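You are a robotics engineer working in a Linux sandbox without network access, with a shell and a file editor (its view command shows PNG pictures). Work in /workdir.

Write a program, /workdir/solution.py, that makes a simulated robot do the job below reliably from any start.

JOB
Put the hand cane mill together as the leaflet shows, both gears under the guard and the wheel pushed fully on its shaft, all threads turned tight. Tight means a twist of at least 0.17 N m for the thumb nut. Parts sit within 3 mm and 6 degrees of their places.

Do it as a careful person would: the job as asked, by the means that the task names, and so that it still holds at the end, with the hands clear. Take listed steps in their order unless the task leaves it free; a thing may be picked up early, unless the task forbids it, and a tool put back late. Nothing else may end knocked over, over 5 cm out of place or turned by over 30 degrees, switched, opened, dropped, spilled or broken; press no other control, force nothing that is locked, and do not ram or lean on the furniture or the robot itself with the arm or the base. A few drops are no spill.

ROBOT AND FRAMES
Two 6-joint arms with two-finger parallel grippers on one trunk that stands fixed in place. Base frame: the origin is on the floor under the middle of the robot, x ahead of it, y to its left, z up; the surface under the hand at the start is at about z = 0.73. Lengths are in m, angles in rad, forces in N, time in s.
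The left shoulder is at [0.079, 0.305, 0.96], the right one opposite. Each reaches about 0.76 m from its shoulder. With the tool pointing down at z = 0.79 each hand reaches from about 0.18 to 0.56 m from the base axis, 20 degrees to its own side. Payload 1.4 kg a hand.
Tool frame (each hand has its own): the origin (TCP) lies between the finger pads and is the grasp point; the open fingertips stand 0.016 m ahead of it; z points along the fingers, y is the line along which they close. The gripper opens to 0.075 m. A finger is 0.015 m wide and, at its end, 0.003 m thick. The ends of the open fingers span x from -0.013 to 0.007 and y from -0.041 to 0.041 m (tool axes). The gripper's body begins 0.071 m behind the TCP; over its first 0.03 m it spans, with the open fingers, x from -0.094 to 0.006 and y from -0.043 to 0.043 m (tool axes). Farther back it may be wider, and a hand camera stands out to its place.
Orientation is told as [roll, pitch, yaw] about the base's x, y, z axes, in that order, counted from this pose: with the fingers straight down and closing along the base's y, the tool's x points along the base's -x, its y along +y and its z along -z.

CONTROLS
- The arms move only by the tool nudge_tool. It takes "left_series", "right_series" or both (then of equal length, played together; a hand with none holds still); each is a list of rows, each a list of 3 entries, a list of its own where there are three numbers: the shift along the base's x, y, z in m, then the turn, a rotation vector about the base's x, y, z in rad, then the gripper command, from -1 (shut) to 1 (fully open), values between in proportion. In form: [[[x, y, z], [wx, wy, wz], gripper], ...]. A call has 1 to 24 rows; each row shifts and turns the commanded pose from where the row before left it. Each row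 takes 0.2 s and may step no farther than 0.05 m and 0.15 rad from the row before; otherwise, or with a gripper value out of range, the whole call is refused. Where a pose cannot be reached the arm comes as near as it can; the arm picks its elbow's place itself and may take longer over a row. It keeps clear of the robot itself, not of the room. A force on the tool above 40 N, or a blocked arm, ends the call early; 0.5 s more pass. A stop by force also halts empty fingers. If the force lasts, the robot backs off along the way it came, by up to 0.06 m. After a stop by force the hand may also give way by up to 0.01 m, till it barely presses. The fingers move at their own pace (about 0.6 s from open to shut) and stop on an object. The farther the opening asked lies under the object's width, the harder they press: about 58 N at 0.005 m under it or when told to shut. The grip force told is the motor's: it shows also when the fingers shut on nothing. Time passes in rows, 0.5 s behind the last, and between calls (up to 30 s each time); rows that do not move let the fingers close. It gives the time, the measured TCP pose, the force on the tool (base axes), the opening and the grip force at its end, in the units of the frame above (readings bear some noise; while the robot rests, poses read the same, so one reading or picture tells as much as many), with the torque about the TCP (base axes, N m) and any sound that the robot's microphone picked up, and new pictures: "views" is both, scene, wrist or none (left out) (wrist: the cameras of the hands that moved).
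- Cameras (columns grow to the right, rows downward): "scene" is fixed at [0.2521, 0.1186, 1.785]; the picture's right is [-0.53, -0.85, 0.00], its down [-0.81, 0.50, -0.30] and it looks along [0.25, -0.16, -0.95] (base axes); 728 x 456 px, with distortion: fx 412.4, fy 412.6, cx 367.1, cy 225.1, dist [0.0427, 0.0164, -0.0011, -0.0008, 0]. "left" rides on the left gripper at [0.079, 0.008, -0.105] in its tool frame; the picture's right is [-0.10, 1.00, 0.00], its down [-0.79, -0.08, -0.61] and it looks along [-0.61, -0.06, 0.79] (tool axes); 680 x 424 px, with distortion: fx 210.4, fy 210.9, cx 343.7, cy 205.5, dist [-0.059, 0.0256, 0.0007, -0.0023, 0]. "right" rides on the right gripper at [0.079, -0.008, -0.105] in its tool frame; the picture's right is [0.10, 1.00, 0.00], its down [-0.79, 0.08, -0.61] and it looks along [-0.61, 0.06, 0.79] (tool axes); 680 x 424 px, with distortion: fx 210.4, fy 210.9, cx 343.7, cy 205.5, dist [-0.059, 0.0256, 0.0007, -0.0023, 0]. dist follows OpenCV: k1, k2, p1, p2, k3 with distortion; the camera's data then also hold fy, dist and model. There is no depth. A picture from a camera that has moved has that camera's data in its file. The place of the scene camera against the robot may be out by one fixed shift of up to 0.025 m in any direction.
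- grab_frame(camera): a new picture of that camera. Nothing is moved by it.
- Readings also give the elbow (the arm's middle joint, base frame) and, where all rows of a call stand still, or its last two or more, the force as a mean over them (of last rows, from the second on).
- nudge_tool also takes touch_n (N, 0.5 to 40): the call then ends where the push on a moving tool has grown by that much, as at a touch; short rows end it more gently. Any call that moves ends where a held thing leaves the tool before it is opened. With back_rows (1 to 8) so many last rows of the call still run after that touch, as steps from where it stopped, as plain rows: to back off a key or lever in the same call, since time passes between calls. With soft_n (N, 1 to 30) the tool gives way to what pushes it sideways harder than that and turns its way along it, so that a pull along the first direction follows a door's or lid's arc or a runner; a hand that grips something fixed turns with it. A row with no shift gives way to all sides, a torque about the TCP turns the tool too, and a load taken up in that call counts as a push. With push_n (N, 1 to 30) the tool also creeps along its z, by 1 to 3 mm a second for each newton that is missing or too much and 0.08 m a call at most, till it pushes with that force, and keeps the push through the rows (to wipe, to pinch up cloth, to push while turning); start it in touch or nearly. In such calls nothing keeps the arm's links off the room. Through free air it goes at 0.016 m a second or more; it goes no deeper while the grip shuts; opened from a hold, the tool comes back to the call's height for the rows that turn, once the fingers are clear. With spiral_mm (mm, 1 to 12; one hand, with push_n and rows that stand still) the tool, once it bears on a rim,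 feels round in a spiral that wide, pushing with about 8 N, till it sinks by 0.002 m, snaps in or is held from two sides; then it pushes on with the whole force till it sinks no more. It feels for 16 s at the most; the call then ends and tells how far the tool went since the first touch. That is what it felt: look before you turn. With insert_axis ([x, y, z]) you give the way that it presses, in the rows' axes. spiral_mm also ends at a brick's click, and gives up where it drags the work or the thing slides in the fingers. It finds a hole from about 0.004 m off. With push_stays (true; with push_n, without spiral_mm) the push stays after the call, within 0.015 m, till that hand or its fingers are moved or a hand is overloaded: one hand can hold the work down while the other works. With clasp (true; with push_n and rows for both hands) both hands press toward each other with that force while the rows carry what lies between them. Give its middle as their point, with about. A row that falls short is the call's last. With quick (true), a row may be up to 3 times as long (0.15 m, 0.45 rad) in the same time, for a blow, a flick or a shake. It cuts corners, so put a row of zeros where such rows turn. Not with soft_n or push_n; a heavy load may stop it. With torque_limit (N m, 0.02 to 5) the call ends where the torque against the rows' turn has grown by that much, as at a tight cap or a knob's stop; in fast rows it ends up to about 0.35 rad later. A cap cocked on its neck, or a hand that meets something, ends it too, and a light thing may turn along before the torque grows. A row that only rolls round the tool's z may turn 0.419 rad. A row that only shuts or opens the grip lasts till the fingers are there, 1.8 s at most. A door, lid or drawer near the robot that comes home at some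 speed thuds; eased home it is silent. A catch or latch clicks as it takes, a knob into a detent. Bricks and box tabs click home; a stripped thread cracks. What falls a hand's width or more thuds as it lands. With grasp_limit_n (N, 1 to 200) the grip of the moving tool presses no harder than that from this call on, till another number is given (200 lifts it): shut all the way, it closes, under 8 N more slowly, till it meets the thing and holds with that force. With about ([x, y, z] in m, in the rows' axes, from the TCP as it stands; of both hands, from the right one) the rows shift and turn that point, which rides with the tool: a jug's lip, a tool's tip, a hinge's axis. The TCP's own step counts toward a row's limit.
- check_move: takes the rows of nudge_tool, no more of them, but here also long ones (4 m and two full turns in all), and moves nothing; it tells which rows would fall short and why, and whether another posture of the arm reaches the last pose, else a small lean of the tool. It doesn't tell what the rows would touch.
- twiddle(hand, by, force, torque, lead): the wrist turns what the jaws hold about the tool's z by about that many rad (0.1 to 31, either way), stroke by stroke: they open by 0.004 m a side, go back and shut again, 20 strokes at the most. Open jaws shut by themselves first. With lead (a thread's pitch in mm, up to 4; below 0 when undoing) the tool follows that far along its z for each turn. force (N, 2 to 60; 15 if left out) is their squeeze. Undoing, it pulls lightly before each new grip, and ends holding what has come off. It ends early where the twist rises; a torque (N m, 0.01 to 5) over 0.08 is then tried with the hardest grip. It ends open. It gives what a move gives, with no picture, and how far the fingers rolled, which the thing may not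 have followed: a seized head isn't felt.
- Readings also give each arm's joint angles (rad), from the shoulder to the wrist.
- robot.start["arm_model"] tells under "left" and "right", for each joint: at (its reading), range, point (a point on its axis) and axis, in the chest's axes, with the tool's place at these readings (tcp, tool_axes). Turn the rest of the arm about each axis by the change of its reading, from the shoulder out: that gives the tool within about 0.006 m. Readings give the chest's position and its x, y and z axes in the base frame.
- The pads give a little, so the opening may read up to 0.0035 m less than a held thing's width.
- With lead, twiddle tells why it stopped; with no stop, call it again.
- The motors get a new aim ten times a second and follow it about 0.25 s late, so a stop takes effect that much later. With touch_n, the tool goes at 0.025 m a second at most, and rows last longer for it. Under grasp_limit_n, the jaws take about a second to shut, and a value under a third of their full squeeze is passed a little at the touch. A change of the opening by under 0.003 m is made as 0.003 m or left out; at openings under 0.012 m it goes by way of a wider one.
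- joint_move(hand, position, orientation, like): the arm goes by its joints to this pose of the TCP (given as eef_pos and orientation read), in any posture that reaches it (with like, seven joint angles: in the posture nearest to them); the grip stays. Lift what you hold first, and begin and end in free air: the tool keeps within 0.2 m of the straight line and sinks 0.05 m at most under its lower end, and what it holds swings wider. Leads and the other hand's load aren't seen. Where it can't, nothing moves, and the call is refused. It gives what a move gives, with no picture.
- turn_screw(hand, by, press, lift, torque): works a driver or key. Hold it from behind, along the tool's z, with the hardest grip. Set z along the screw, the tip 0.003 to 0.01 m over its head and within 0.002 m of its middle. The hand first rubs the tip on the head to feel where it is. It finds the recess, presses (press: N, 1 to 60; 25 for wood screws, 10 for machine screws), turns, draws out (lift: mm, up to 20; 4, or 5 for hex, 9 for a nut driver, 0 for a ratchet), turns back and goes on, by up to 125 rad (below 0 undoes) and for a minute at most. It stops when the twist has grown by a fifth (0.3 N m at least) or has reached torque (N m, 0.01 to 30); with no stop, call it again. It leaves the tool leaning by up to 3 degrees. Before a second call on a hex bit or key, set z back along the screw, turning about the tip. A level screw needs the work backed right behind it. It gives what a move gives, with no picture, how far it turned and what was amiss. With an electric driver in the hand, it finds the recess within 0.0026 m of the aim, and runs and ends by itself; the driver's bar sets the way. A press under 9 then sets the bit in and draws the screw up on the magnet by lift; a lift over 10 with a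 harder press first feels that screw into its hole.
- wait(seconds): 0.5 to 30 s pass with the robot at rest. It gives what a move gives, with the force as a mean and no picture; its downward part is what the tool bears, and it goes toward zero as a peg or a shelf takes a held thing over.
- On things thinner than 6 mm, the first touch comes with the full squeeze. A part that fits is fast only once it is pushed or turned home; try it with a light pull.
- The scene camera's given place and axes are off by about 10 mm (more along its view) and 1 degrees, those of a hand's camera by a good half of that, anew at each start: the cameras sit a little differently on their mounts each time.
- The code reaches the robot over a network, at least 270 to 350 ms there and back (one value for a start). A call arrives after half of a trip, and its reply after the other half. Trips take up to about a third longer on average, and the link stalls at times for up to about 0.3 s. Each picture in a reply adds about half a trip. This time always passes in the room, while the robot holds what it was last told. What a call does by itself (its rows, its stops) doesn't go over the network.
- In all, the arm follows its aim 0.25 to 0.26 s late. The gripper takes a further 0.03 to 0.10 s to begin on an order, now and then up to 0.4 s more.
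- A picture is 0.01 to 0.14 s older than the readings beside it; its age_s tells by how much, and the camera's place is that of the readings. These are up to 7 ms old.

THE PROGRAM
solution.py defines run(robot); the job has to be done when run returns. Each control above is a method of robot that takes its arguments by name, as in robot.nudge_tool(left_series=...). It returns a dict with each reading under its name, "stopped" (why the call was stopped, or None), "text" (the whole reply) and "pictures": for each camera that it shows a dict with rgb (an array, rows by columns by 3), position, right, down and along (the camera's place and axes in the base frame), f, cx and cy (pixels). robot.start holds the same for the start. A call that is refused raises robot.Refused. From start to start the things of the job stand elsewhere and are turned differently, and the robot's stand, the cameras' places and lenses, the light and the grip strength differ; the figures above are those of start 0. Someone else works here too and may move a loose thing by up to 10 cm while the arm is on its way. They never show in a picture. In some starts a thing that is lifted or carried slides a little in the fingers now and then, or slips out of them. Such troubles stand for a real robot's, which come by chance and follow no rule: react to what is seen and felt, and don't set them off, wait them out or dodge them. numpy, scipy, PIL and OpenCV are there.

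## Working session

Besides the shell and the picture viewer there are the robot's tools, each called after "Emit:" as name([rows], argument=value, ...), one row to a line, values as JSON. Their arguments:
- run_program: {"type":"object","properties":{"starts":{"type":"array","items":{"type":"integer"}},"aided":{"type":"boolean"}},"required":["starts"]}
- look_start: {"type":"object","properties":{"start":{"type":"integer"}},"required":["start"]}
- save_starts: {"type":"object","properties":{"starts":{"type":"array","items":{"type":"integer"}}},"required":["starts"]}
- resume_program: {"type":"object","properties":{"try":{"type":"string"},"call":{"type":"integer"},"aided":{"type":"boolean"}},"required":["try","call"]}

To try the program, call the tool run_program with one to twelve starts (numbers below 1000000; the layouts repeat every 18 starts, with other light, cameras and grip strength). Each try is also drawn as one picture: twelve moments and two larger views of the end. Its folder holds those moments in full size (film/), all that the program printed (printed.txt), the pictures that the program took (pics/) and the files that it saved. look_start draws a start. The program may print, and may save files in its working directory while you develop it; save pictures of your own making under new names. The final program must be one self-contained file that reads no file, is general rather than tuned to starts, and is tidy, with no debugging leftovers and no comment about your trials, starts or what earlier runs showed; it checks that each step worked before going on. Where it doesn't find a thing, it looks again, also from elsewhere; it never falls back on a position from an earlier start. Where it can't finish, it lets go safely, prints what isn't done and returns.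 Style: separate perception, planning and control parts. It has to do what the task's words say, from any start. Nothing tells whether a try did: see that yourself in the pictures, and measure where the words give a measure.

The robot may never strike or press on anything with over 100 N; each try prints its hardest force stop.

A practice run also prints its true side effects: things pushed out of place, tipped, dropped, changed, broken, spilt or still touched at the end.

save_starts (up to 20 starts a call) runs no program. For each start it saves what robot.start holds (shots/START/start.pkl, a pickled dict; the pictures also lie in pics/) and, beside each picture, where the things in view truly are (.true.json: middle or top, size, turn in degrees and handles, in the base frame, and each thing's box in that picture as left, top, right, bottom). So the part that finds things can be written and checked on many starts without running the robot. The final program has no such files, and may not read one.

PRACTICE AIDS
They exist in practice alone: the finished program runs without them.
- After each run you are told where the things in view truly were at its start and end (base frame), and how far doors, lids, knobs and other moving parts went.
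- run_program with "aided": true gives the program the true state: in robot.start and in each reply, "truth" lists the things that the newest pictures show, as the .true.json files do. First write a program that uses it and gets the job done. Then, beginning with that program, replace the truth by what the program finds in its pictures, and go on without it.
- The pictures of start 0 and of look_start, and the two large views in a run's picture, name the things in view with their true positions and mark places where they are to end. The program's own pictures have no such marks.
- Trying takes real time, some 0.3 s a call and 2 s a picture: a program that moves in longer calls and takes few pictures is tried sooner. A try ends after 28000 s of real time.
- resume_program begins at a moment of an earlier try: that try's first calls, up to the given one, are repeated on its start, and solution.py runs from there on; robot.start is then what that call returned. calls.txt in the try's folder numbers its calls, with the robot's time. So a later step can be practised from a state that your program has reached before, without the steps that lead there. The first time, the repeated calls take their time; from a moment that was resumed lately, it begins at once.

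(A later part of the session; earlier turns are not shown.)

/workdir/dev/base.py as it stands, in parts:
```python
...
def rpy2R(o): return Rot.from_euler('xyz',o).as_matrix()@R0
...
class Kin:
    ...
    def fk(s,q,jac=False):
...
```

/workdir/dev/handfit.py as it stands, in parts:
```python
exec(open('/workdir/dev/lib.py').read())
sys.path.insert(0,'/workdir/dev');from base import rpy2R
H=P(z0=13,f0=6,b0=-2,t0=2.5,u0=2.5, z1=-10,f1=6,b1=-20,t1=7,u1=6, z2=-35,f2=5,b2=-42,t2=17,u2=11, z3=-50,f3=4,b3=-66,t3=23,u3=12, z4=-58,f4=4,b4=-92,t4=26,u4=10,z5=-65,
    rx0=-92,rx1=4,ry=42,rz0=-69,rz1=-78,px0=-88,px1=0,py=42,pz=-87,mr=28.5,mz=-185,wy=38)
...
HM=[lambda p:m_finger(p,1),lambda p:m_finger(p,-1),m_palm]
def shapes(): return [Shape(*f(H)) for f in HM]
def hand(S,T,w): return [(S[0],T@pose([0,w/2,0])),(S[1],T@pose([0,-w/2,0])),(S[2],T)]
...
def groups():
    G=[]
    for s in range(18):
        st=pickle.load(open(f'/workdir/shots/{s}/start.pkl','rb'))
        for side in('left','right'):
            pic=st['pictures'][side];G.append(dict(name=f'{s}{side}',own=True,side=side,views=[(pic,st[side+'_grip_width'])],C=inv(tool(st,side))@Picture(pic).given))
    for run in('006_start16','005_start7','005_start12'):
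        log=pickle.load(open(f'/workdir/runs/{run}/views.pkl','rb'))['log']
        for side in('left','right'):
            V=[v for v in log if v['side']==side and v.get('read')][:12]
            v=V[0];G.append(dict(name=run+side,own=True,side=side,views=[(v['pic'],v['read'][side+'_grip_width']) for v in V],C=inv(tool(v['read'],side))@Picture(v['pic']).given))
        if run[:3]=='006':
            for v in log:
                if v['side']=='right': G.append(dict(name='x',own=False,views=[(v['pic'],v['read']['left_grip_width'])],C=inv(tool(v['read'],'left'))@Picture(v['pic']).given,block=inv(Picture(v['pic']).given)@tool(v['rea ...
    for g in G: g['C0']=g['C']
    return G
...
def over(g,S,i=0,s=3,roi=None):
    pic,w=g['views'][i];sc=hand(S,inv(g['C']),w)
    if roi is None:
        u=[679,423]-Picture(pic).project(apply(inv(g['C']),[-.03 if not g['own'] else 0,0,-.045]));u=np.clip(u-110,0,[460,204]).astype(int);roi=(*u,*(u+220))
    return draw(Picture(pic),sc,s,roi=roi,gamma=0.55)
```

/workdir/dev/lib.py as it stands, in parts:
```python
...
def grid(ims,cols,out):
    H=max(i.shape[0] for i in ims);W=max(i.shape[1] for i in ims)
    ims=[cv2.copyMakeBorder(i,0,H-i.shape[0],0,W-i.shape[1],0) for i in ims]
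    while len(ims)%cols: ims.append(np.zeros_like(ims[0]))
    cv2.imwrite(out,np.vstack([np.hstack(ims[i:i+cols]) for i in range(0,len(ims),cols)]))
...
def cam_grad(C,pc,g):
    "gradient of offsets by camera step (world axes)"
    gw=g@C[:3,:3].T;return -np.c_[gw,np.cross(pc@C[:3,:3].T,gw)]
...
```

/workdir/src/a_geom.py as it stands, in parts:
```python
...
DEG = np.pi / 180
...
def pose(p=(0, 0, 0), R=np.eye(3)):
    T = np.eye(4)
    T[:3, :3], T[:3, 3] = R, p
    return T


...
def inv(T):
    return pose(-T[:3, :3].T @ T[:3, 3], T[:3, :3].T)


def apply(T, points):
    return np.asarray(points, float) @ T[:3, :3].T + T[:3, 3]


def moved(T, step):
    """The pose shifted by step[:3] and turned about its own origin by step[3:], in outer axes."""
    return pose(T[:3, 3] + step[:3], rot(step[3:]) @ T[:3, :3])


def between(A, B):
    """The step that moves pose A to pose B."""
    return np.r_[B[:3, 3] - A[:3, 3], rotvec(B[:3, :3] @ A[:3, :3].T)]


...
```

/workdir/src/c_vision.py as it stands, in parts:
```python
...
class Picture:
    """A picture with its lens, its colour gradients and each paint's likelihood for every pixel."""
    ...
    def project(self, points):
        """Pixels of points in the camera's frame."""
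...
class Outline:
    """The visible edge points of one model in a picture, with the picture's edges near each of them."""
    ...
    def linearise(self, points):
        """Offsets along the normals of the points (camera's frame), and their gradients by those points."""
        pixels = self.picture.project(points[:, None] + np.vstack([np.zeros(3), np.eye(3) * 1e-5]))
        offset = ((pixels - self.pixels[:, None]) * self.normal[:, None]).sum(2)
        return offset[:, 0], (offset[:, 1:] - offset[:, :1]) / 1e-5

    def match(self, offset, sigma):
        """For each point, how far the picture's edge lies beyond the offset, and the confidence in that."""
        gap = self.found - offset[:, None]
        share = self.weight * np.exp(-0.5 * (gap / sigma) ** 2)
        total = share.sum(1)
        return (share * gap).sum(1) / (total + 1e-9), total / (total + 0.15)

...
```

View /workdir/tmp/a.png

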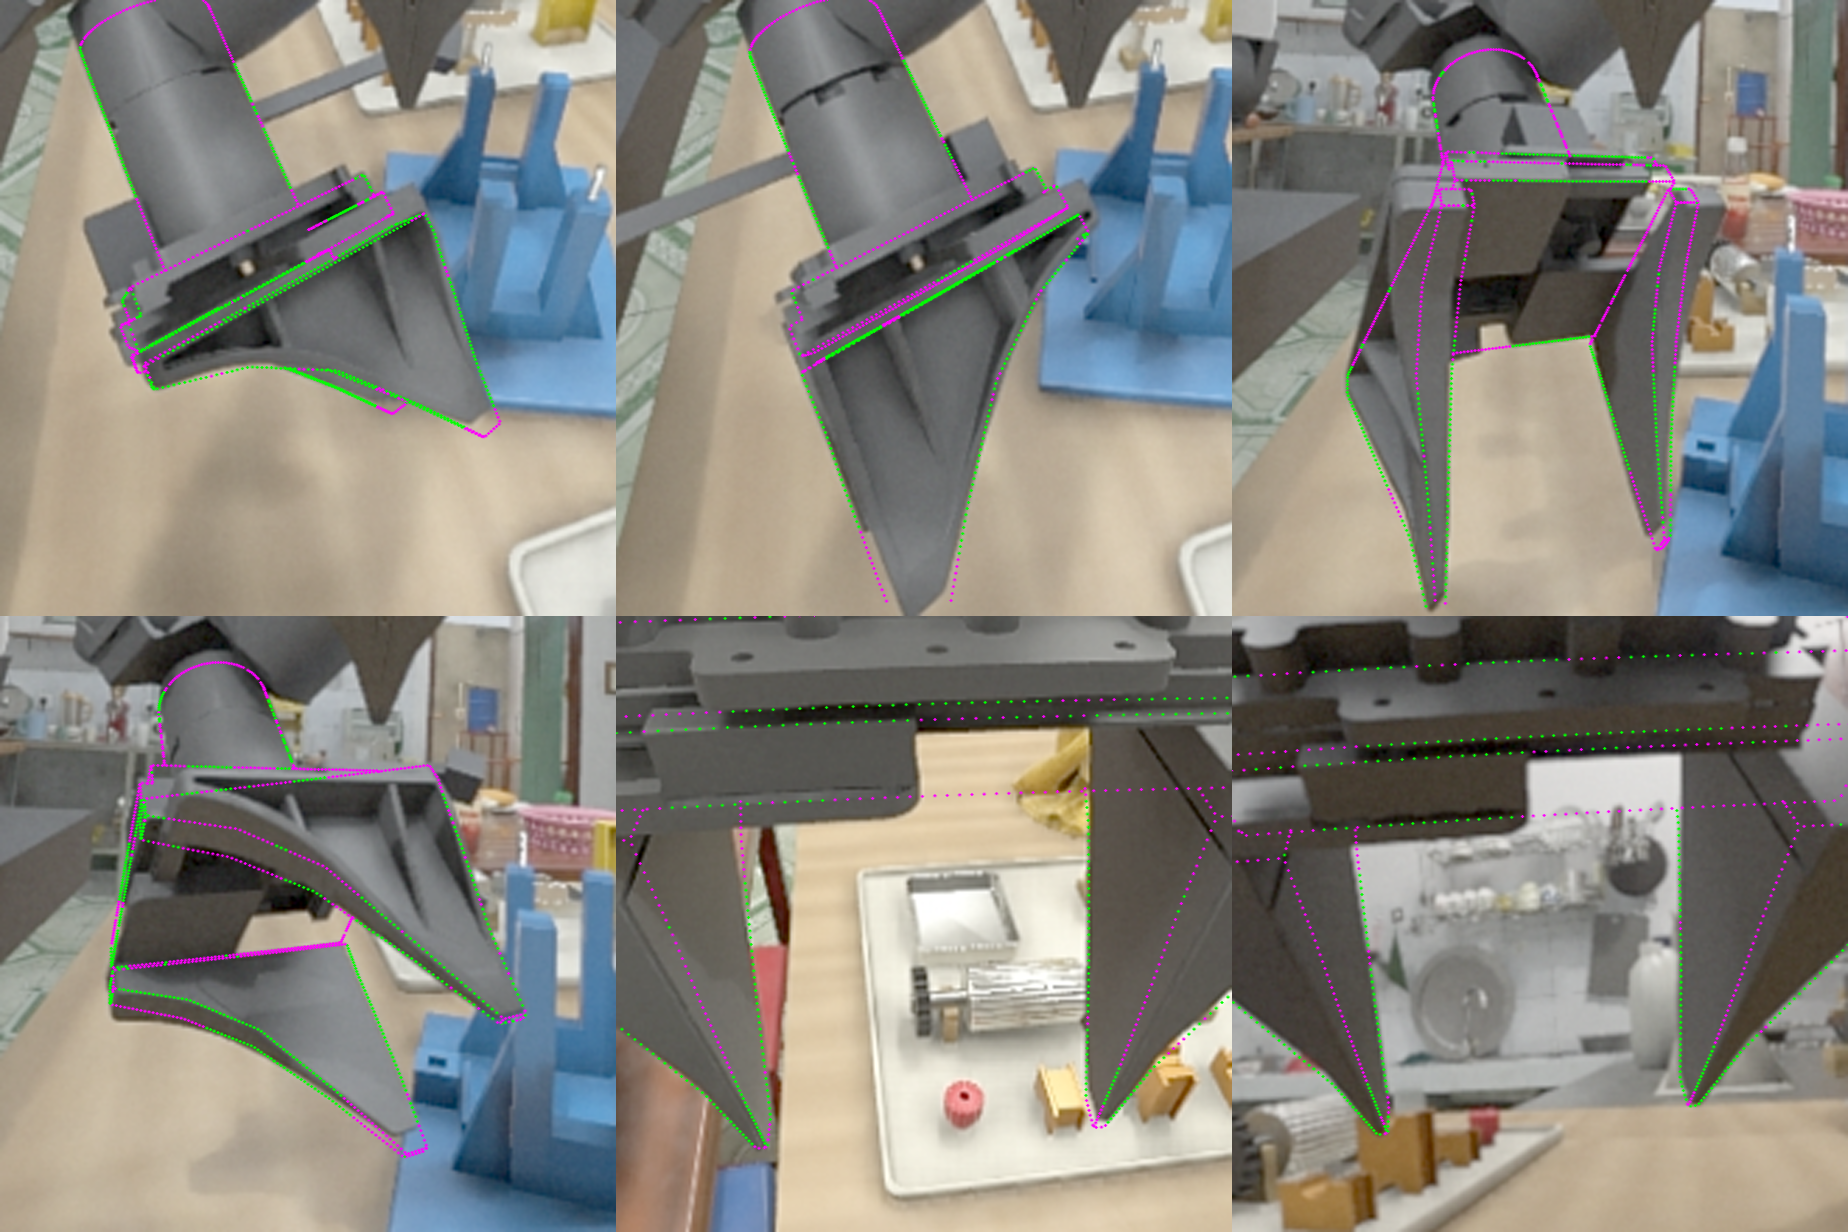

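```bash
cd /workdir; cat >> dev/handfit.py <<'E'
for k,v in dict(ax0=-25,ax1=3,ay=-32,az0=-58,az1=-68,cx0=-90,cx1=-60).items(): H.setdefault(k,v)
_mf=m_finger
def m_finger(p,k):
    s,_=_mf(p,k)
    return s+[(box(p.ax0,p.ax1,p.ay,0,p.az1,p.az0) if k>0 else box(p.cx0,p.cx1,0,-p.ay,p.az1,p.az0),BLACK)],[]
def allv(f,p): return np.vstack([np.asarray(v,float) for v,_ in f(p)[0]])*MM
def ba(G,win,sig,fix=('mz','wy')):
    S=shapes();names=[a for a in H if a not in fix];n=len(names);dS=[]
    for f,sh in zip(HM,S):
        v0=allv(f,H);ds=[]
        for a in names:
            p=P(H);p[a]+=0.01;d=(allv(f,p)-v0)/0.01;ds.append(d[sh.ends[:,0]]*(1-sh.share)+d[sh.ends[:,1]]*sh.share)
        dS.append(np.array(ds))
    prior=[1/1.5**2]*n;pres=[0]*n;blocks=[]
    for g in G:
        g['col']=n;n+=6;prior+=list(1/np.array(([3*MM]*3+[.4*DEG]*3) if g['own'] else ([.015]*3+[3*DEG]*3))**2);pres+=list(between(g['C0'],g['C']))
        C=g['C']
        for pic,w in g['views']:
            pic=Picture(pic);sc=hand(S,inv(C),w);bl=[] if g['own'] else hand(S,g['block'],0)
            for i,(sh,Tc) in enumerate(sc):
                o=Outline(pic,sh,Tc,sc+bl,win,spacing=2,most=700)
                if o.count<10: continue
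                o.weight*=np.where(o.rim,1,0 if g['own'] else 0.3)[:,None]
                pc=apply(Tc,o.points);off,gr=o.linearise(pc);o.picture=None
                J=np.c_[cam_grad(C,pc,gr),np.einsum('pnd,nd->np',dS[i][:,o.index],gr@Tc[:3,:3])]
                blocks.append((o,off,J,np.r_[g['col']+np.arange(6),np.arange(len(names))],(1/len(g['views'])**.5 if g['own'] else 2)*(1 if i<2 else .2),i,g['own']))
    prior=np.array(prior);pres=np.array(pres);x=np.zeros(n)
    for sg in np.geomspace(sig,max(0.7,sig/2.5),4):
        A=np.diag(prior);b=-prior*(pres+x);stat={}
        for o,off,J,cols,k,i,own in blocks:
            r,c=o.match(off+J@x[cols],sg);w=c/max(sg,1)**2*0.5*k
            A[np.ix_(cols,cols)]+=J.T@(J*w[:,None]);b[cols]+=J.T@(w*r);stat.setdefault((own,i),[]).append(c[o.rim])
        x+=1.3*np.linalg.solve(A,b)
    for i,a in enumerate(names): H[a]=round(float(H[a]+x[i]),2)
    for g in G: g['C']=moved(g['C'],x[g['col']:g['col']+6])
    print({k:round(float(np.concatenate(c).mean()),2) for k,c in stat.items()})
E
cat > tmp/t.py <<'E'
exec(open('dev/handfit.py').read())
G=pickle.load(open('tmp/hand.pkl','rb'))
for w,s in((8,4),(8,4),(8,3),(6,3),(6,2),(5,2),(4,1.5),(4,1.5),(3,1),(3,1)): ba(G,w,s)
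pickle.dump(G,open('tmp/hand.pkl','wb'));json.dump(H,open('dev/hand.json','w'));print(H)
S=shapes();X_=[g for g in G if not g['own']]
E=np.array([between(g['C0'],g['C']) for g in G if g['own']])*np.r_[[1e3]*3,[1/DEG]*3];print(E.mean(0),E.std(0),abs(E).max(0))
grid([over(g,S,s=2.8) for g in (X_[2],X_[4],X_[8],X_[9],G[0])]+[over(G[36],S,3,s=2.8)],3,'tmp/a.png')
E
time python tmp/t.py
```

```text
{(True, 0): 0.61, (True, 1): 0.72, (True, 2): 0.26, (False, 0): 0.66, (False, 1): 0.67, (False, 2): 0.43}
{(True, 0): 0.64, (True, 1): 0.74, (True, 2): 0.3, (False, 0): 0.71, (False, 1): 0.71, (False, 2): 0.41}
{(True, 0): 0.62, (True, 1): 0.73, (True, 2): 0.28, (False, 0): 0.68, (False, 1): 0.68, (False, 2): 0.35}
{(True, 0): 0.63, (True, 1): 0.73, (True, 2): 0.28, (False, 0): 0.66, (False, 1): 0.68, (False, 2): 0.33}
{(True, 0): 0.66, (True, 1): 0.7, (True, 2): 0.25, (False, 0): 0.62, (False, 1): 0.65, (False, 2): 0.26}
{(True, 0): 0.66, (True, 1): 0.7, (True, 2): 0.27, (False, 0): 0.64, (False, 1): 0.67, (False, 2): 0.25}
{(True, 0): 0.65, (True, 1): 0.69, (True, 2): 0.26, (False, 0): 0.63, (False, 1): 0.65, (False, 2): 0.25}
{(True, 0): 0.65, (True, 1): 0.69, (True, 2): 0.27, (False, 0): 0.64, (False, 1): 0.68, (False, 2): 0.25}
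{(True, 0): 0.65, (True, 1): 0.69, (True, 2): 0.27, (False, 0): 0.65, (False, 1): 0.69, (False, 2): 0.24}
{(True, 0): 0.65, (True, 1): 0.69, (True, 2): 0.27, (False, 0): 0.65, (False, 1): 0.7, (False, 2): 0.24}
{'z0': 12.69, 'f0': 7.15, 'b0': -3.58, 't0': 1.41, 'u0': -1.25, 'z1': -14.93, 'f1': 7.42, 'b1': -28.89, 't1': 6.3, 'u1': 6.33, 'z2': -34.8, 'f2': 7.3, 'b2': -43.14, 't2': 14.82, 'u2': 15.9, 'z3': -49.87, 'f3': 7.15, 'b3': -68.93, 't3': 21.16, 'u3': 21.53, 'z4': -57.26, 'f4': 7.67, 'b4': -94.23, 't4': 22.71, 'u4': 22.57, 'z5': -63.0, 'rx0': -91.95, 'rx1': -1.94, 'ry': 42.89, 'rz0': -63.04, 'rz1': -75.47, 'px0': -81.78, 'px1': 12.22, 'py': 36.08, 'pz': -85.66, 'mr': 28.25, 'mz': -185, 'wy': 38, 'ax0': -24.58, 'ax1': 8.35, 'ay': -35.37, 'az0': -63.86, 'az1': -63.85, 'cx0': -94.02, 'cx1': -44.63}
[-2.28  0.12  0.11 -0.07  0.09 -0.04] [4.95 2.98 4.74 0.3  0.21 0.19] [11.64  6.16 11.36  0.67  0.6   0.45]
real	1m29.533s
user	1m24.490s
sys	0m8.687s
```

View /workdir/tmp/a.png

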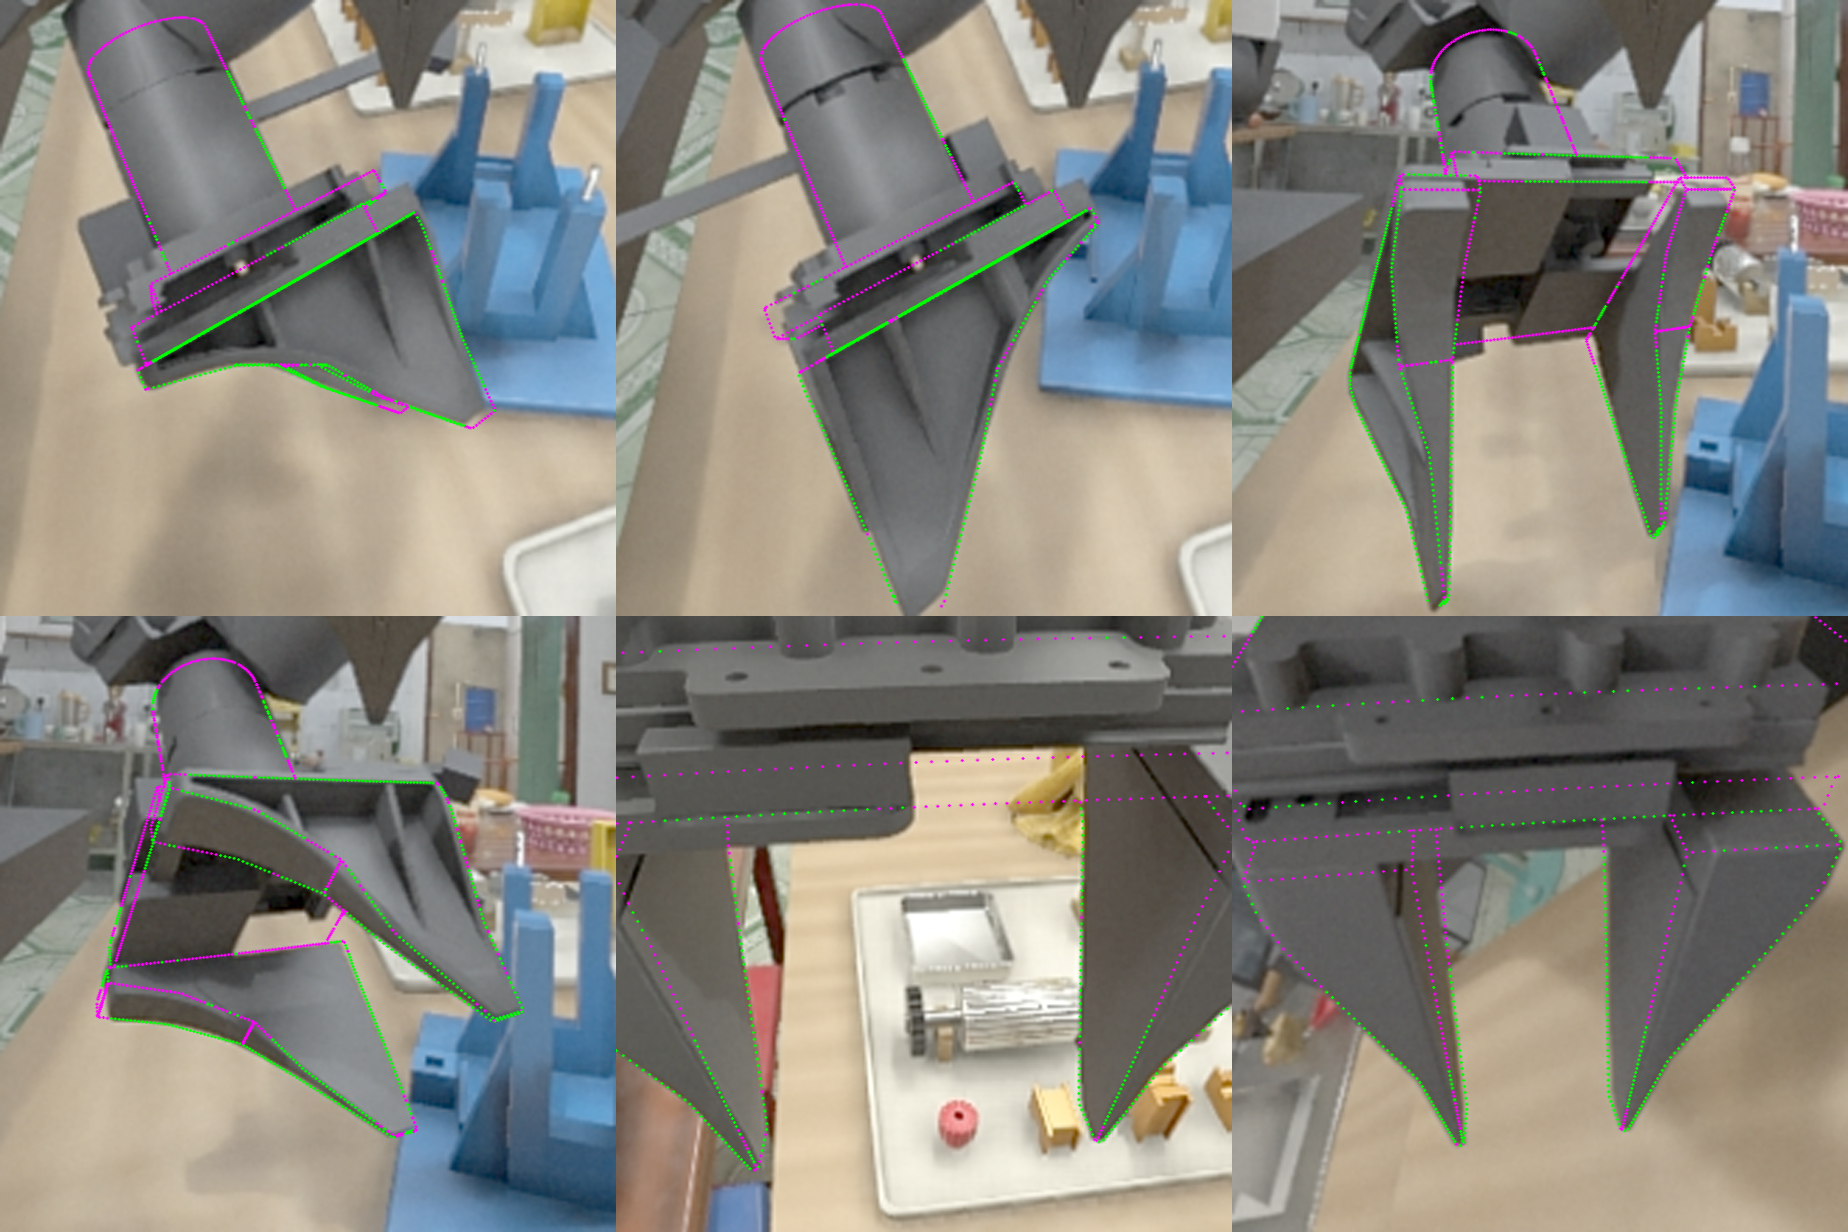

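```bash
cd /workdir; python tmp/armfit.py 2>&1 | grep -A3 -E "^005|mode 2" | grep -E "^005|mount|compl" | grep -v "^--" | head -30; cat > tmp/t.py <<'E'
exec(open('dev/handfit.py').read())
G=pickle.load(open('tmp/hand.pkl','rb'))
U=np.r_[[1e3]*3,[1/DEG]*3]
for g in G:
    if g['own']: print(g['name'],between(np.eye(4),inv(g['C0'])@g['C'])*U,[w for _,w in g['views']][:3])
E
python tmp/t.py
```

```text
005_start7 left 39 mount spread [0.41 0.46 0.19 0.7  0.92 0.6 ] fk-read [0.64 0.55 0.72 2.03 3.39 2.66]
     off [ 0.17  0.1   0.45  0.8   0.69 -0.63] mount [-2.04  2.    4.6   0.23 -0.15 -0.  ] 
     compl [0.   0.04 0.02 0.21 0.48 0.01] lash [-0.    0.03  0.11  0.19  0.15  0.18]
005_start7 right 39 mount spread [0.34 0.51 0.27 0.88 0.61 0.59] fk-read [0.63 0.64 0.94 1.7  2.35 1.58]
     off [-0.2  -0.19  0.49 -0.02 -1.11  0.55] mount [-1.19  5.72 -2.8  -0.56  0.3   0.34] 
     compl [ 0.    0.03 -0.02  0.16 -0.25  0.  ] lash [ 0.   -0.05  0.12 -0.01  0.13  0.01]
005_start12 left 41 mount spread [0.23 0.45 0.25 0.85 0.69 0.65] fk-read [0.68 0.81 0.57 2.12 2.38 2.26]
     off [-0.62  0.49 -0.34 -1.12 -2.28  0.15] mount [-2.46  5.18 -6.49  0.08  0.05  0.09] 
     compl [-0.    0.02  0.11 -0.02  0.24  0.03] lash [-0.    0.12 -0.08  0.47  0.05  0.42]
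005_start12 right 35 mount spread [0.21 0.4  0.2  0.75 0.67 0.55] fk-read [0.44 0.59 1.16 2.31 2.66 2.22]
     off [ 0.3  -0.55  0.1   2.55  1.15  0.14] mount [-2.91  7.75  5.32  0.15 -0.26 -0.11] 
     compl [ 0.    0.04 -0.01  0.15 -0.41  0.01] lash [ 0.   -0.13  0.02  0.43  0.2   0.45]
0left [-0.06  6.5   7.18 -0.15 -0.19 -0.25] [0.0749]
0right [-2.06 -3.64 -0.87  0.19  0.41 -0.01] [0.0749]
1left [ 0.19 -4.6   1.44  0.12 -0.31 -0.04] [0.075]
1right [ 0.92  3.11  4.75 -0.29  0.32  0.5 ] [0.075]
2left [ 6.38  7.42  3.42  0.16  0.18 -0.24] [0.075]
2right [ 0.22 -8.71 -6.65  0.03  0.21 -0.16] [0.075]
3left [ 2.66  1.97 -2.29  0.37  0.17 -0.06] [0.075]
3right [-1.81 -1.22 13.42 -0.13 -0.05 -0.05] [0.075]
4left [ 0.79  1.41 -3.45  0.12 -0.17 -0.7 ] [0.0749]
4right [-5.85  4.99  6.97 -0.02 -0.2  -0.23] [0.0749]
5left [-2.07 -0.43  2.14 -0.1   0.03 -0.17] [0.075]
5right [ 2.15 -2.96 -2.9  -0.17  0.46  0.16] [0.075]
6left [ 0.52 -3.5   2.09  0.35  0.   -0.12] [0.075]
6right [-2.27 -1.12  3.93  0.09  0.02 -0.1 ] [0.075]
7left [-1.51  1.82  5.31  0.35 -0.12 -0.03] [0.075]
7right [-1.07  4.8  -0.99 -0.37  0.39  0.14] [0.075]
8left [ 1.23 -0.7   9.1  -0.27  0.   -0.05] [0.075]
8right [-2.01  1.08  5.34  0.28 -0.22 -0.04] [0.075]
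9left [-4.71 -1.    8.25  0.22 -0.27 -0.3 ] [0.075]
9right [ 2.45 -2.81 -1.11 -0.09  0.15 -0.25] [0.075]
10left [4.85 5.86 4.12 0.25 0.2  0.17] [0.075]
10right [-3.48 -3.   -0.48  0.62 -0.18 -0.04] [0.075]
11left [ -0.02   0.87 -10.21   0.22   0.01  -0.06] [0.075]
11right [ 0.03  1.3  -3.53  0.13  0.28  0.49] [0.075]
12left [-1.96  6.27 -3.12  0.19 -0.03  0.38] [0.075]
12right [-2.74  7.91  8.45  0.17 -0.18 -0.1 ] [0.075]
13left [ 3.05  1.25 -7.42 -0.05  0.02  0.13] [0.0751]
13right [ 0.66  1.14 -6.39  0.13 -0.03 -0.14] [0.0751]
14left [ 4.44  1.82 -3.59  0.48  0.38 -0.15] [0.075]
14right [-0.1   3.19 11.93  0.21  0.15  0.12] [0.075]
15left [ 4.5   7.01  5.42 -0.06 -0.19 -0.25] [0.075]
15right [-6.41 -3.6   8.08 -0.12  0.19 -0.1 ] [0.075]
16left [ 2.01  5.18 -3.16  0.23  0.09  0.18] [0.075]
16right [5.86 1.01 3.87 0.02 0.56 0.15] [0.075]
17left [-4.84  3.88 -8.88 -0.03  0.28  0.3 ] [0.0751]
17right [ 3.46  2.   -1.69  0.13  0.53  0.2 ] [0.0751]
006_start16left [ 2.91  4.97 -2.92  0.21 -0.12  0.34] [0.075, 0.0, 0.075]
006_start16right [ 5.29  1.48  4.41 -0.05  0.62  0.29] [0.0, 0.0, 0.0]
005_start7left [-1.91  2.62  6.18  0.29 -0.14 -0.11] [0.0, 0.0, 0.075]
005_start7right [-0.95  4.7  -0.69 -0.46  0.59  0.1 ] [0.0, 0.0, 0.075]
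005_start12left [-1.4   5.65 -2.85  0.01 -0.33  0.31] [0.0, 0.0, 0.075]
005_start12right [-2.51  7.52  8.42  0.18 -0.28  0.09] [0.0, 0.0, 0.075]
```

```bash
cd /workdir; cat > tmp/t.py <<'E'
exec(open('dev/lib.py').read())
ims=[]
for s in range(18):
    st=pickle.load(open(f'shots/{s}/start.pkl','rb'));pic=Picture(st['pictures']['scene'])
    xs,ys=np.meshgrid(np.arange(0.95,0.0,-0.003),np.arange(0.75,-0.75,-0.003),indexing='ij')
    u=pic.project(apply(inv(pic.given),np.stack([xs,ys,xs*0+0.73],-1))).astype(np.float32)
    im=cv2.remap(pic.rgb[...,::-1].copy(),u[...,0],u[...,1],cv2.INTER_LINEAR)
    for x in(0.1,0.2,0.3,0.75): r=int((0.95-x)/0.003);im[r,::3]=(255,0,255)
    im[::3,250]=(255,0,255);cv2.putText(im,str(s),(5,25),0,0.8,(0,255,255),2);ims.append(im)
grid(ims,4,'tmp/a.png')
E
python tmp/t.py
```

```text
(no output)
```

View /workdir/tmp/a.png

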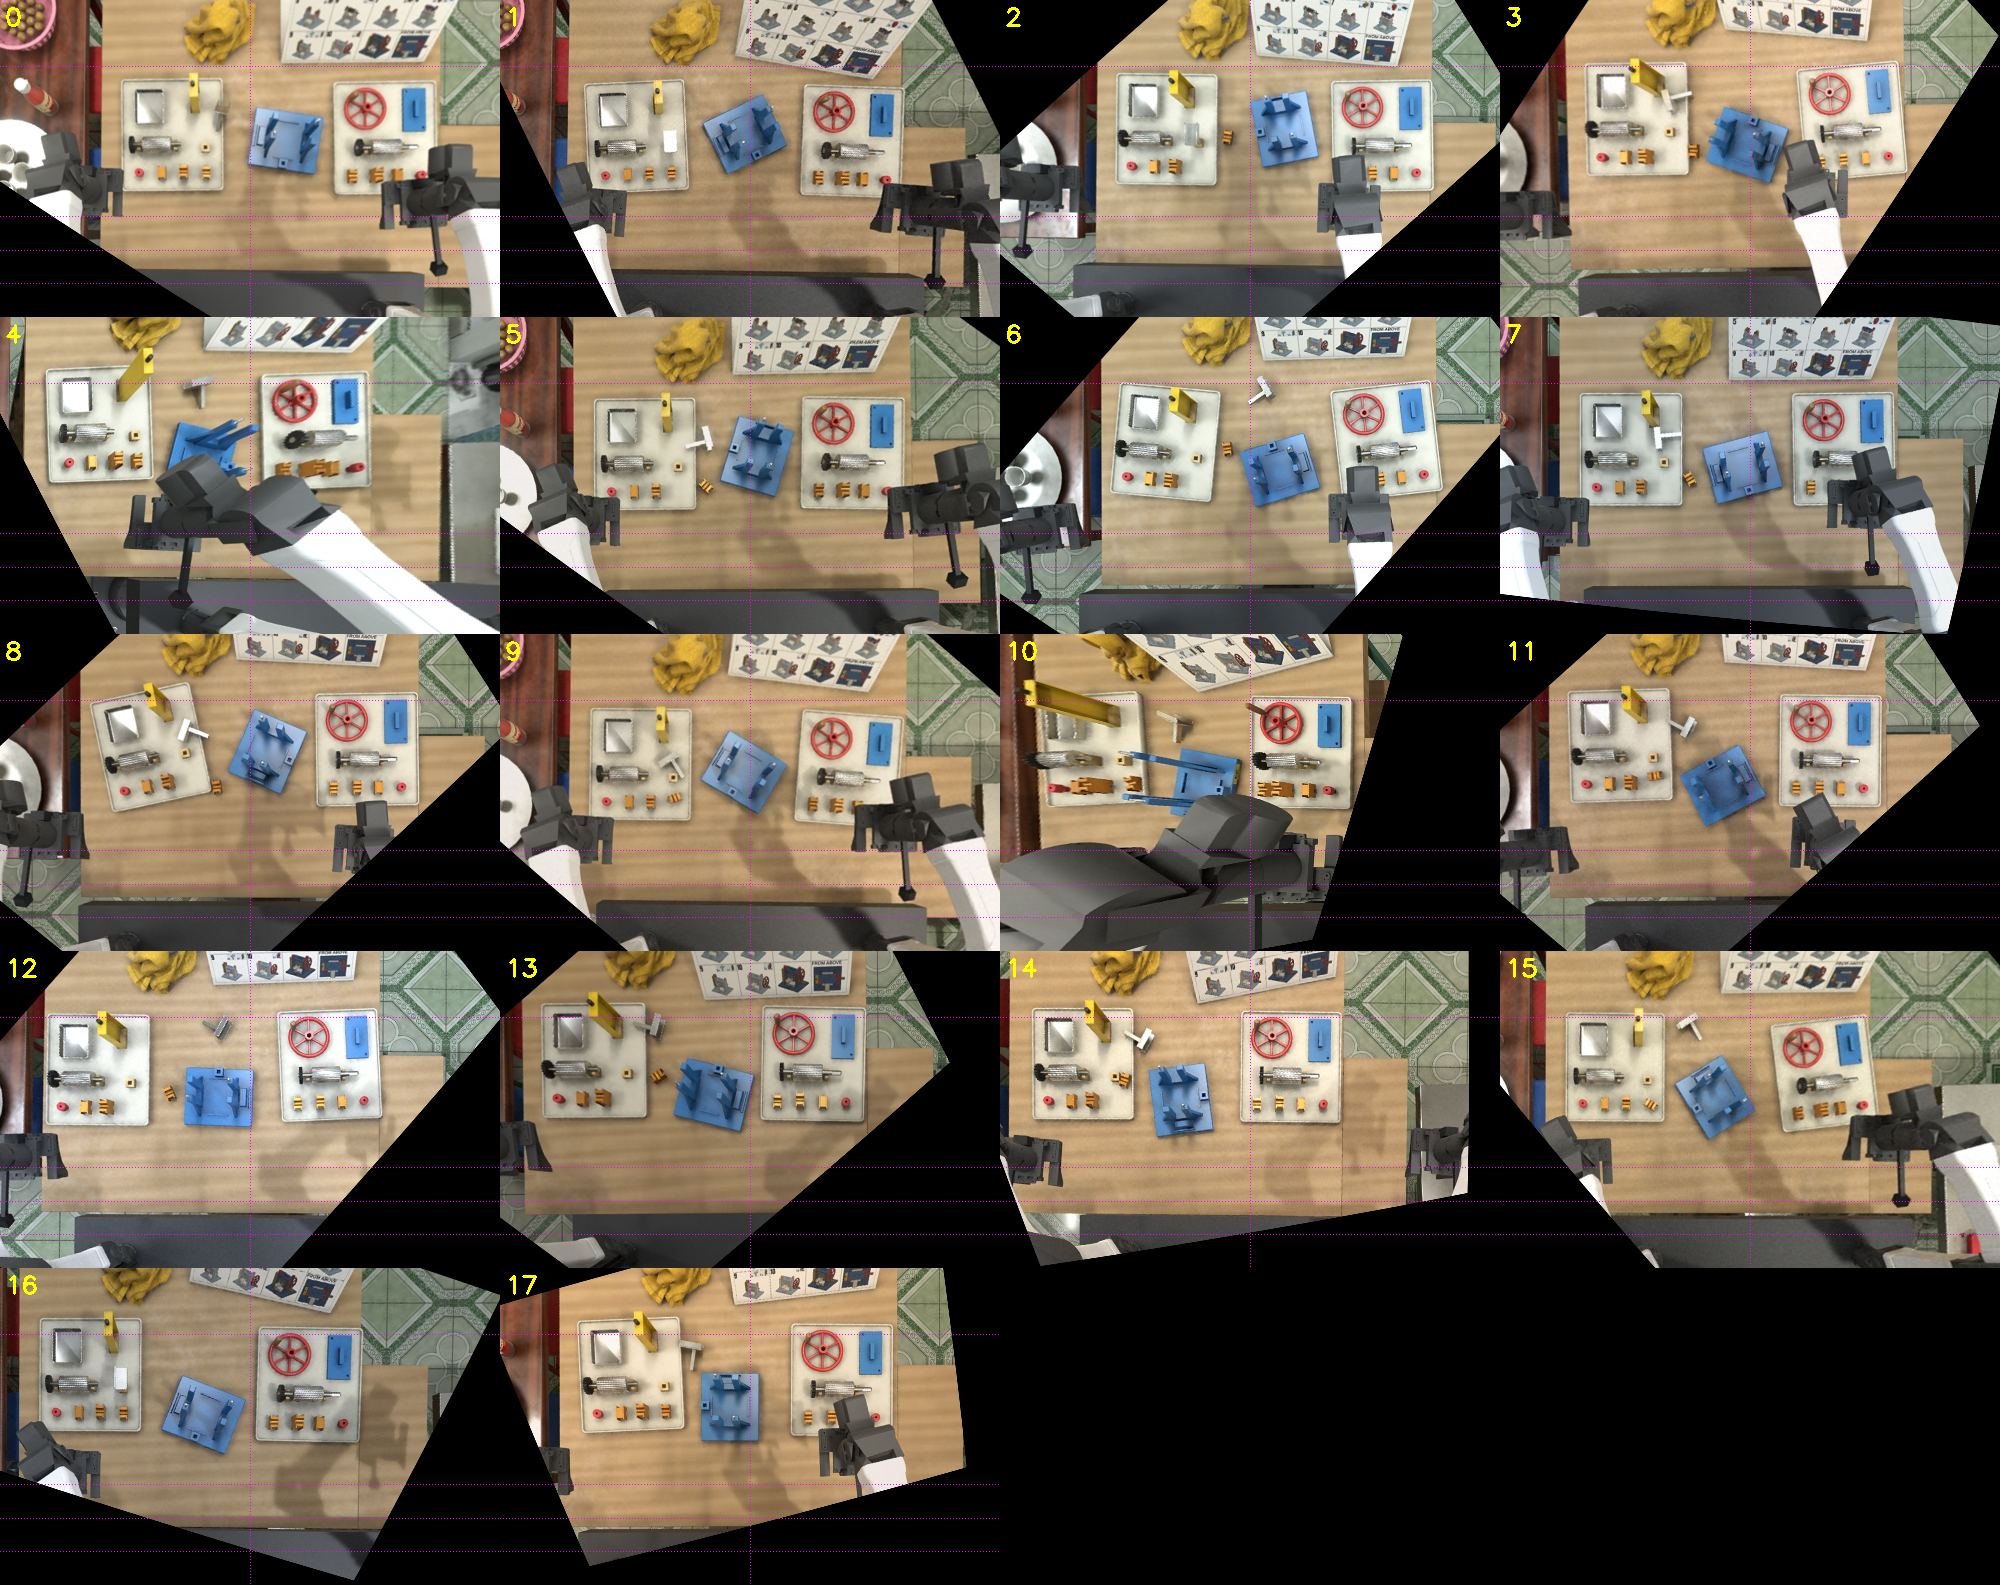

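```bash
cd /workdir; cat > tmp/t.py <<'E'
exec(open('dev/lib.py').read())
sys.path.insert(0,'dev');from base import Kin,rpy2R
A=[];B=[];C=[];Zs=[]
for s in range(18):
    st=pickle.load(open(f'shots/{s}/start.pkl','rb'))
    Zs+=[t['foot_top_z'][0] for t in json.load(open(glob.glob(f'shots/{s}/pics/*scene*.true.json')[0]))['things'] if 'frame' in t['name']]
    for side in('left',):
        K=Kin(st['arm_model'][side],st['chest position'],st['chest axes']);T=pose(st[side+'_eef_pos'],rpy2R(st[side+'_orientation']));G=Picture(st['pictures'][side]).given
        F=pose(*K.fk(K.q0));I=np.eye(4)
        A.append(between(I,inv(T)@G));B.append(between(I,inv(F)@G));C.append(between(I,inv(F)@T))
print(set(Zs));print('eef-cam',np.std(A,0)*1e3,'fk-cam',np.std(B,0)*1e3,'fk-eef',np.std(C,0)*1e3,np.mean(C,0)*1e3)
print(st['text'][:900]);print({k:v for k,v in st['pictures']['left'].items() if k!='rgb'})
for run in('005_start7','005_start12'):
    D=pickle.load(open(f'runs/{run}/views.pkl','rb'))
    for side in('left','right'):
        V=[v for v in D['log'] if v['side']==side and v.get('read')]
        q=np.array([np.array(v['read'][side+'_joint angles'])[[0,1,3,4,5,6]] for v in V]);c=np.array([v['cmd'] for v in V])
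        e=(c-q)[1:]/DEG;s=np.sign(np.diff(c,axis=0));ok=abs(np.diff(c,axis=0))>0.03
        print(run,side)
        for k in(1,-1): print('  ',k,np.array([e[ok[:,j]&(s[:,j]==k),j].mean() for j in range(6)]),np.array([e[ok[:,j]&(s[:,j]==k),j].std() for j in range(6)]))
E
python tmp/t.py
```

```text
{0.73}
eef-cam [0.57 0.53 0.14 1.26 0.99 0.94] fk-cam [0.54 0.59 0.16 1.   0.83 0.93] fk-eef [0.16 0.11 0.13 0.7  0.54 0.43] [-0.01 -0.02 -0.02  0.19 -0.03  0.11]
clock: 0.0
left_eef_pos: [0.2868, 0.4214, 0.9699]
left_orientation: [0.009, 0.0, 0.007]
left_ft_force: [0.5, 0.2, 0.9]
left_torque: [0.01, 0.01, 0.0]
left_grip_width: 0.0751
left_grasp_force: 0.0
left_joint angles: [-0.419, 0.091, 0.0, 1.77, 1.278, 1.58, -0.41]
left_elbow: [0.1002, 0.3181, 1.2229]
right_eef_pos: [0.3169, -0.2362, 0.9692]
right_orientation: [0.006, -0.002, 0.003]
right_ft_force: [0.0, -0.6, 0.0]
right_torque: [0.0, 0.02, -0.02]
right_grip_width: 0.0751
right_grasp_force: 0.1
right_joint angles: [0.208, 0.133, 0.0, 1.726, 1.279, 1.567, 0.204]
right_elbow: [0.1139, -0.289, 1.2221]
chest position: [-0.0, 0.0001, 0.9601]
chest axes: [[1.0, -0.0004, 0.0], [0.0004, 1.0, 0.0], [0.0, 0.0, 1.0]]
{'position': array([0.21, 0.43, 1.07]), 'right': array([0.09, 1.  , 0.01]), 'down': array([ 0.79, -0.08,  0.61]), 'along': array([ 0.61, -0.05, -0.79]), 'f': 210.4, 'cx': 343.7, 'cy': 205.5, 'fy': 210.9, 'dist': array([-0.06,  0.03,  0.  , -0.  ,  0.  ]), 'model': 'radial', 'age_s': 0.032}
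005_start7 left
   1 [ 3.21  2.76 -1.79  1.    0.24  0.34] [10.09 10.15  5.82  2.    0.16  0.14]
   -1 [-0.    2.29 -2.48  0.23 -0.3   2.22] [ 0.15  9.09  8.04  1.2   0.19 11.49]
005_start7 right
   1 [ 1.82  2.64 -1.48  0.97  3.01  9.35] [ 7.75 10.45  6.17  2.22 10.52 26.98]
   -1 [ 3.66  3.38 -3.81  0.17 -0.26 -0.08] [ 9.51 11.59  9.94  1.41  0.21  0.2 ]
005_start12 left
   1 [ 3.02  3.16 -1.06  0.47  0.29  0.3 ] [ 9.77 10.61  5.16  1.95  0.18  0.19]
   -1 [-0.1   2.03 -2.34 -0.22 -0.25  2.14] [ 0.15  8.4   8.24  1.08  0.21 11.75]
005_start12 right
   1 [ 2.02  4.49 -1.34  1.23  2.63 10.01] [ 8.33 13.08  6.07  2.21 10.23 28.34]
   -1 [ 4.    2.01 -3.5   0.35 -0.42 -0.35] [10.09  9.55  9.57  1.26  0.16  0.33]
```

```bash
cd /workdir; cat > tmp/t.py <<'E'
exec(open('dev/lib.py').read())
for run in('005_start7','005_start12'):
    D=pickle.load(open(f'runs/{run}/views.pkl','rb'))
    for side in('left','right'):
        V=[v for v in D['log'] if v['side']==side and v.get('read')]
        q=np.array([np.array(v['read'][side+'_joint angles'])[[0,1,3,4,5,6]] for v in V]);c=np.array([v['cmd'] for v in V])
        e=(c-q)[1:]/DEG;s=np.sign(np.diff(c,axis=0));ok=(abs(np.diff(c,axis=0))>0.03)&(abs(e).max(1)<3)[:,None]
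        print(run,side,(abs(e).max(1)<3).sum(),len(e))
        for k in(1,-1): print('  ',k,np.array([e[ok[:,j]&(s[:,j]==k),j].mean() for j in range(6)]),np.array([e[ok[:,j]&(s[:,j]==k),j].std() for j in range(6)]))
E
python tmp/t.py; tail -30 runs/006_start16/printed.txt | cut -c1-260; tail -5 runs/006_start16/calls.txt | cut -c1-300
```

```text
005_start7 left 40 45
   1 [-0.06  0.37 -0.42  0.54  0.24  0.34] [0.07 0.4  0.31 0.43 0.16 0.14]
   -1 [-0.    0.08 -0.59 -0.04 -0.3  -0.29] [0.15 0.19 0.7  0.24 0.19 0.21]
005_start7 right 40 45
   1 [ 0.09  0.1  -0.03  0.29  0.38  0.57] [0.1  0.36 0.21 0.38 0.15 0.23]
   -1 [ 0.08 -0.29 -0.35 -0.16 -0.26 -0.08] [0.16 0.18 0.6  0.28 0.21 0.2 ]
005_start12 left 40 45
   1 [-0.06  0.51  0.04  0.    0.29  0.3 ] [0.12 0.28 0.42 0.44 0.18 0.19]
   -1 [-0.1   0.15 -0.29 -0.45 -0.25 -0.49] [0.15 0.24 0.54 0.35 0.21 0.17]
005_start12 right 40 45
   1 [-0.    0.02  0.09  0.52  0.15  0.24] [0.11 0.22 0.23 0.37 0.21 0.14]
   -1 [-0.09 -0.38 -0.27  0.07 -0.42 -0.41] [0.11 0.21 0.35 0.27 0.16 0.15]
left cmd [0.5314 0.1979 0.845 ] err mm [-1.8  1.4  1.8] deg [-0.   0.2  0.2] F [0.0, -0.1, 0.7] w 0.0566
left cmd [0.5314 0.1979 0.845 ] err mm [-2.6  0.5  1. ] deg [-0.2  0.3  0.2] F [3.5, -0.7, 4.4] w 0.0159
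left cmd [0.5314 0.1979 0.855 ] err mm [-2.5 -0.2 -6.8] deg [-0.2  0.4  0.2] F [-3.2, 0.8, -12.1] w 0.0159
[-0.18, 0.05, -0.04] [{'name': 'cane mill frame', 'centre': [0.49, 0.158, 0.809], 'size': [0.2, 0.17, 0.159], 'yaw': -111.0, 'tilt': 0, 'foot_top_z': [0.73, 0.889]}]
left cmd [0.5314 0.1979 0.865 ] err mm [ -1.6   2.1 -11.2] deg [0.8 0.8 0.6] F [-0.6, -0.9, -18.4] w 0.0159
[0.36, -0.39, 0.14] [{'name': 'cane mill frame', 'centre': [0.49, 0.16, 0.812], 'size': [0.2, 0.17, 0.159], 'yaw': -111.0, 'tilt': 2, 'foot_top_z': [0.73, 0.894]}]
left cmd [0.5314 0.1979 0.875 ] err mm [ -1.1   4.9 -14.4] deg [1.5 0.8 0.3] F [-5.3, 1.1, -21.7] w 0.0159
[0.55, -0.62, 0.04] [{'name': 'cane mill frame', 'centre': [0.492, 0.163, 0.816], 'size': [0.2, 0.17, 0.159], 'yaw': -111.0, 'tilt': 3, 'foot_top_z': [0.729, 0.903]}]
left cmd [0.5314 0.1979 0.885 ] err mm [  0.6   6.5 -14.4] deg [2.1 0.5 0.2] F [-2.5, 0.3, -22.3] w 0.0162
[0.65, -0.6, 0.01] [{'name': 'cane mill frame', 'centre': [0.496, 0.166, 0.823], 'size': [0.2, 0.17, 0.159], 'yaw': -111.0, 'tilt': 7, 'foot_top_z': [0.728, 0.917]}]
left cmd [0.3714 0.0979 0.885 ] err mm [ 9.9  4.3 -9.5] deg [ 1.9 -1.9 -0.3] F [2.8, -1.7, -21.6] w 0.0163
left cmd [0.3714 0.0979 0.845 ] err mm [21.7 -7.1  4.6] deg [-2.1 -4.7  0.9] F [9.3, 2.5, 3.6] w 0.0165
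left cmd [0.3714 0.0979 0.845 ] err mm [ 0.7  1.  -0.6] deg [-0.3  0.   0.2] F [-1.8, 0.8, -1.0] w 0.075
left cmd [0.3714 0.0979 0.945 ] err mm [-1.3  0.1 -1.6] deg [0.  0.4 0. ] F [0.3, 0.5, -1.7] w 0.075
79 190.2 s grab_frame
80 195.1 s nudge_tool
81 197.5 s nudge_tool
82 199.6 s nudge_tool
83 201.1 s nudge_tool
```

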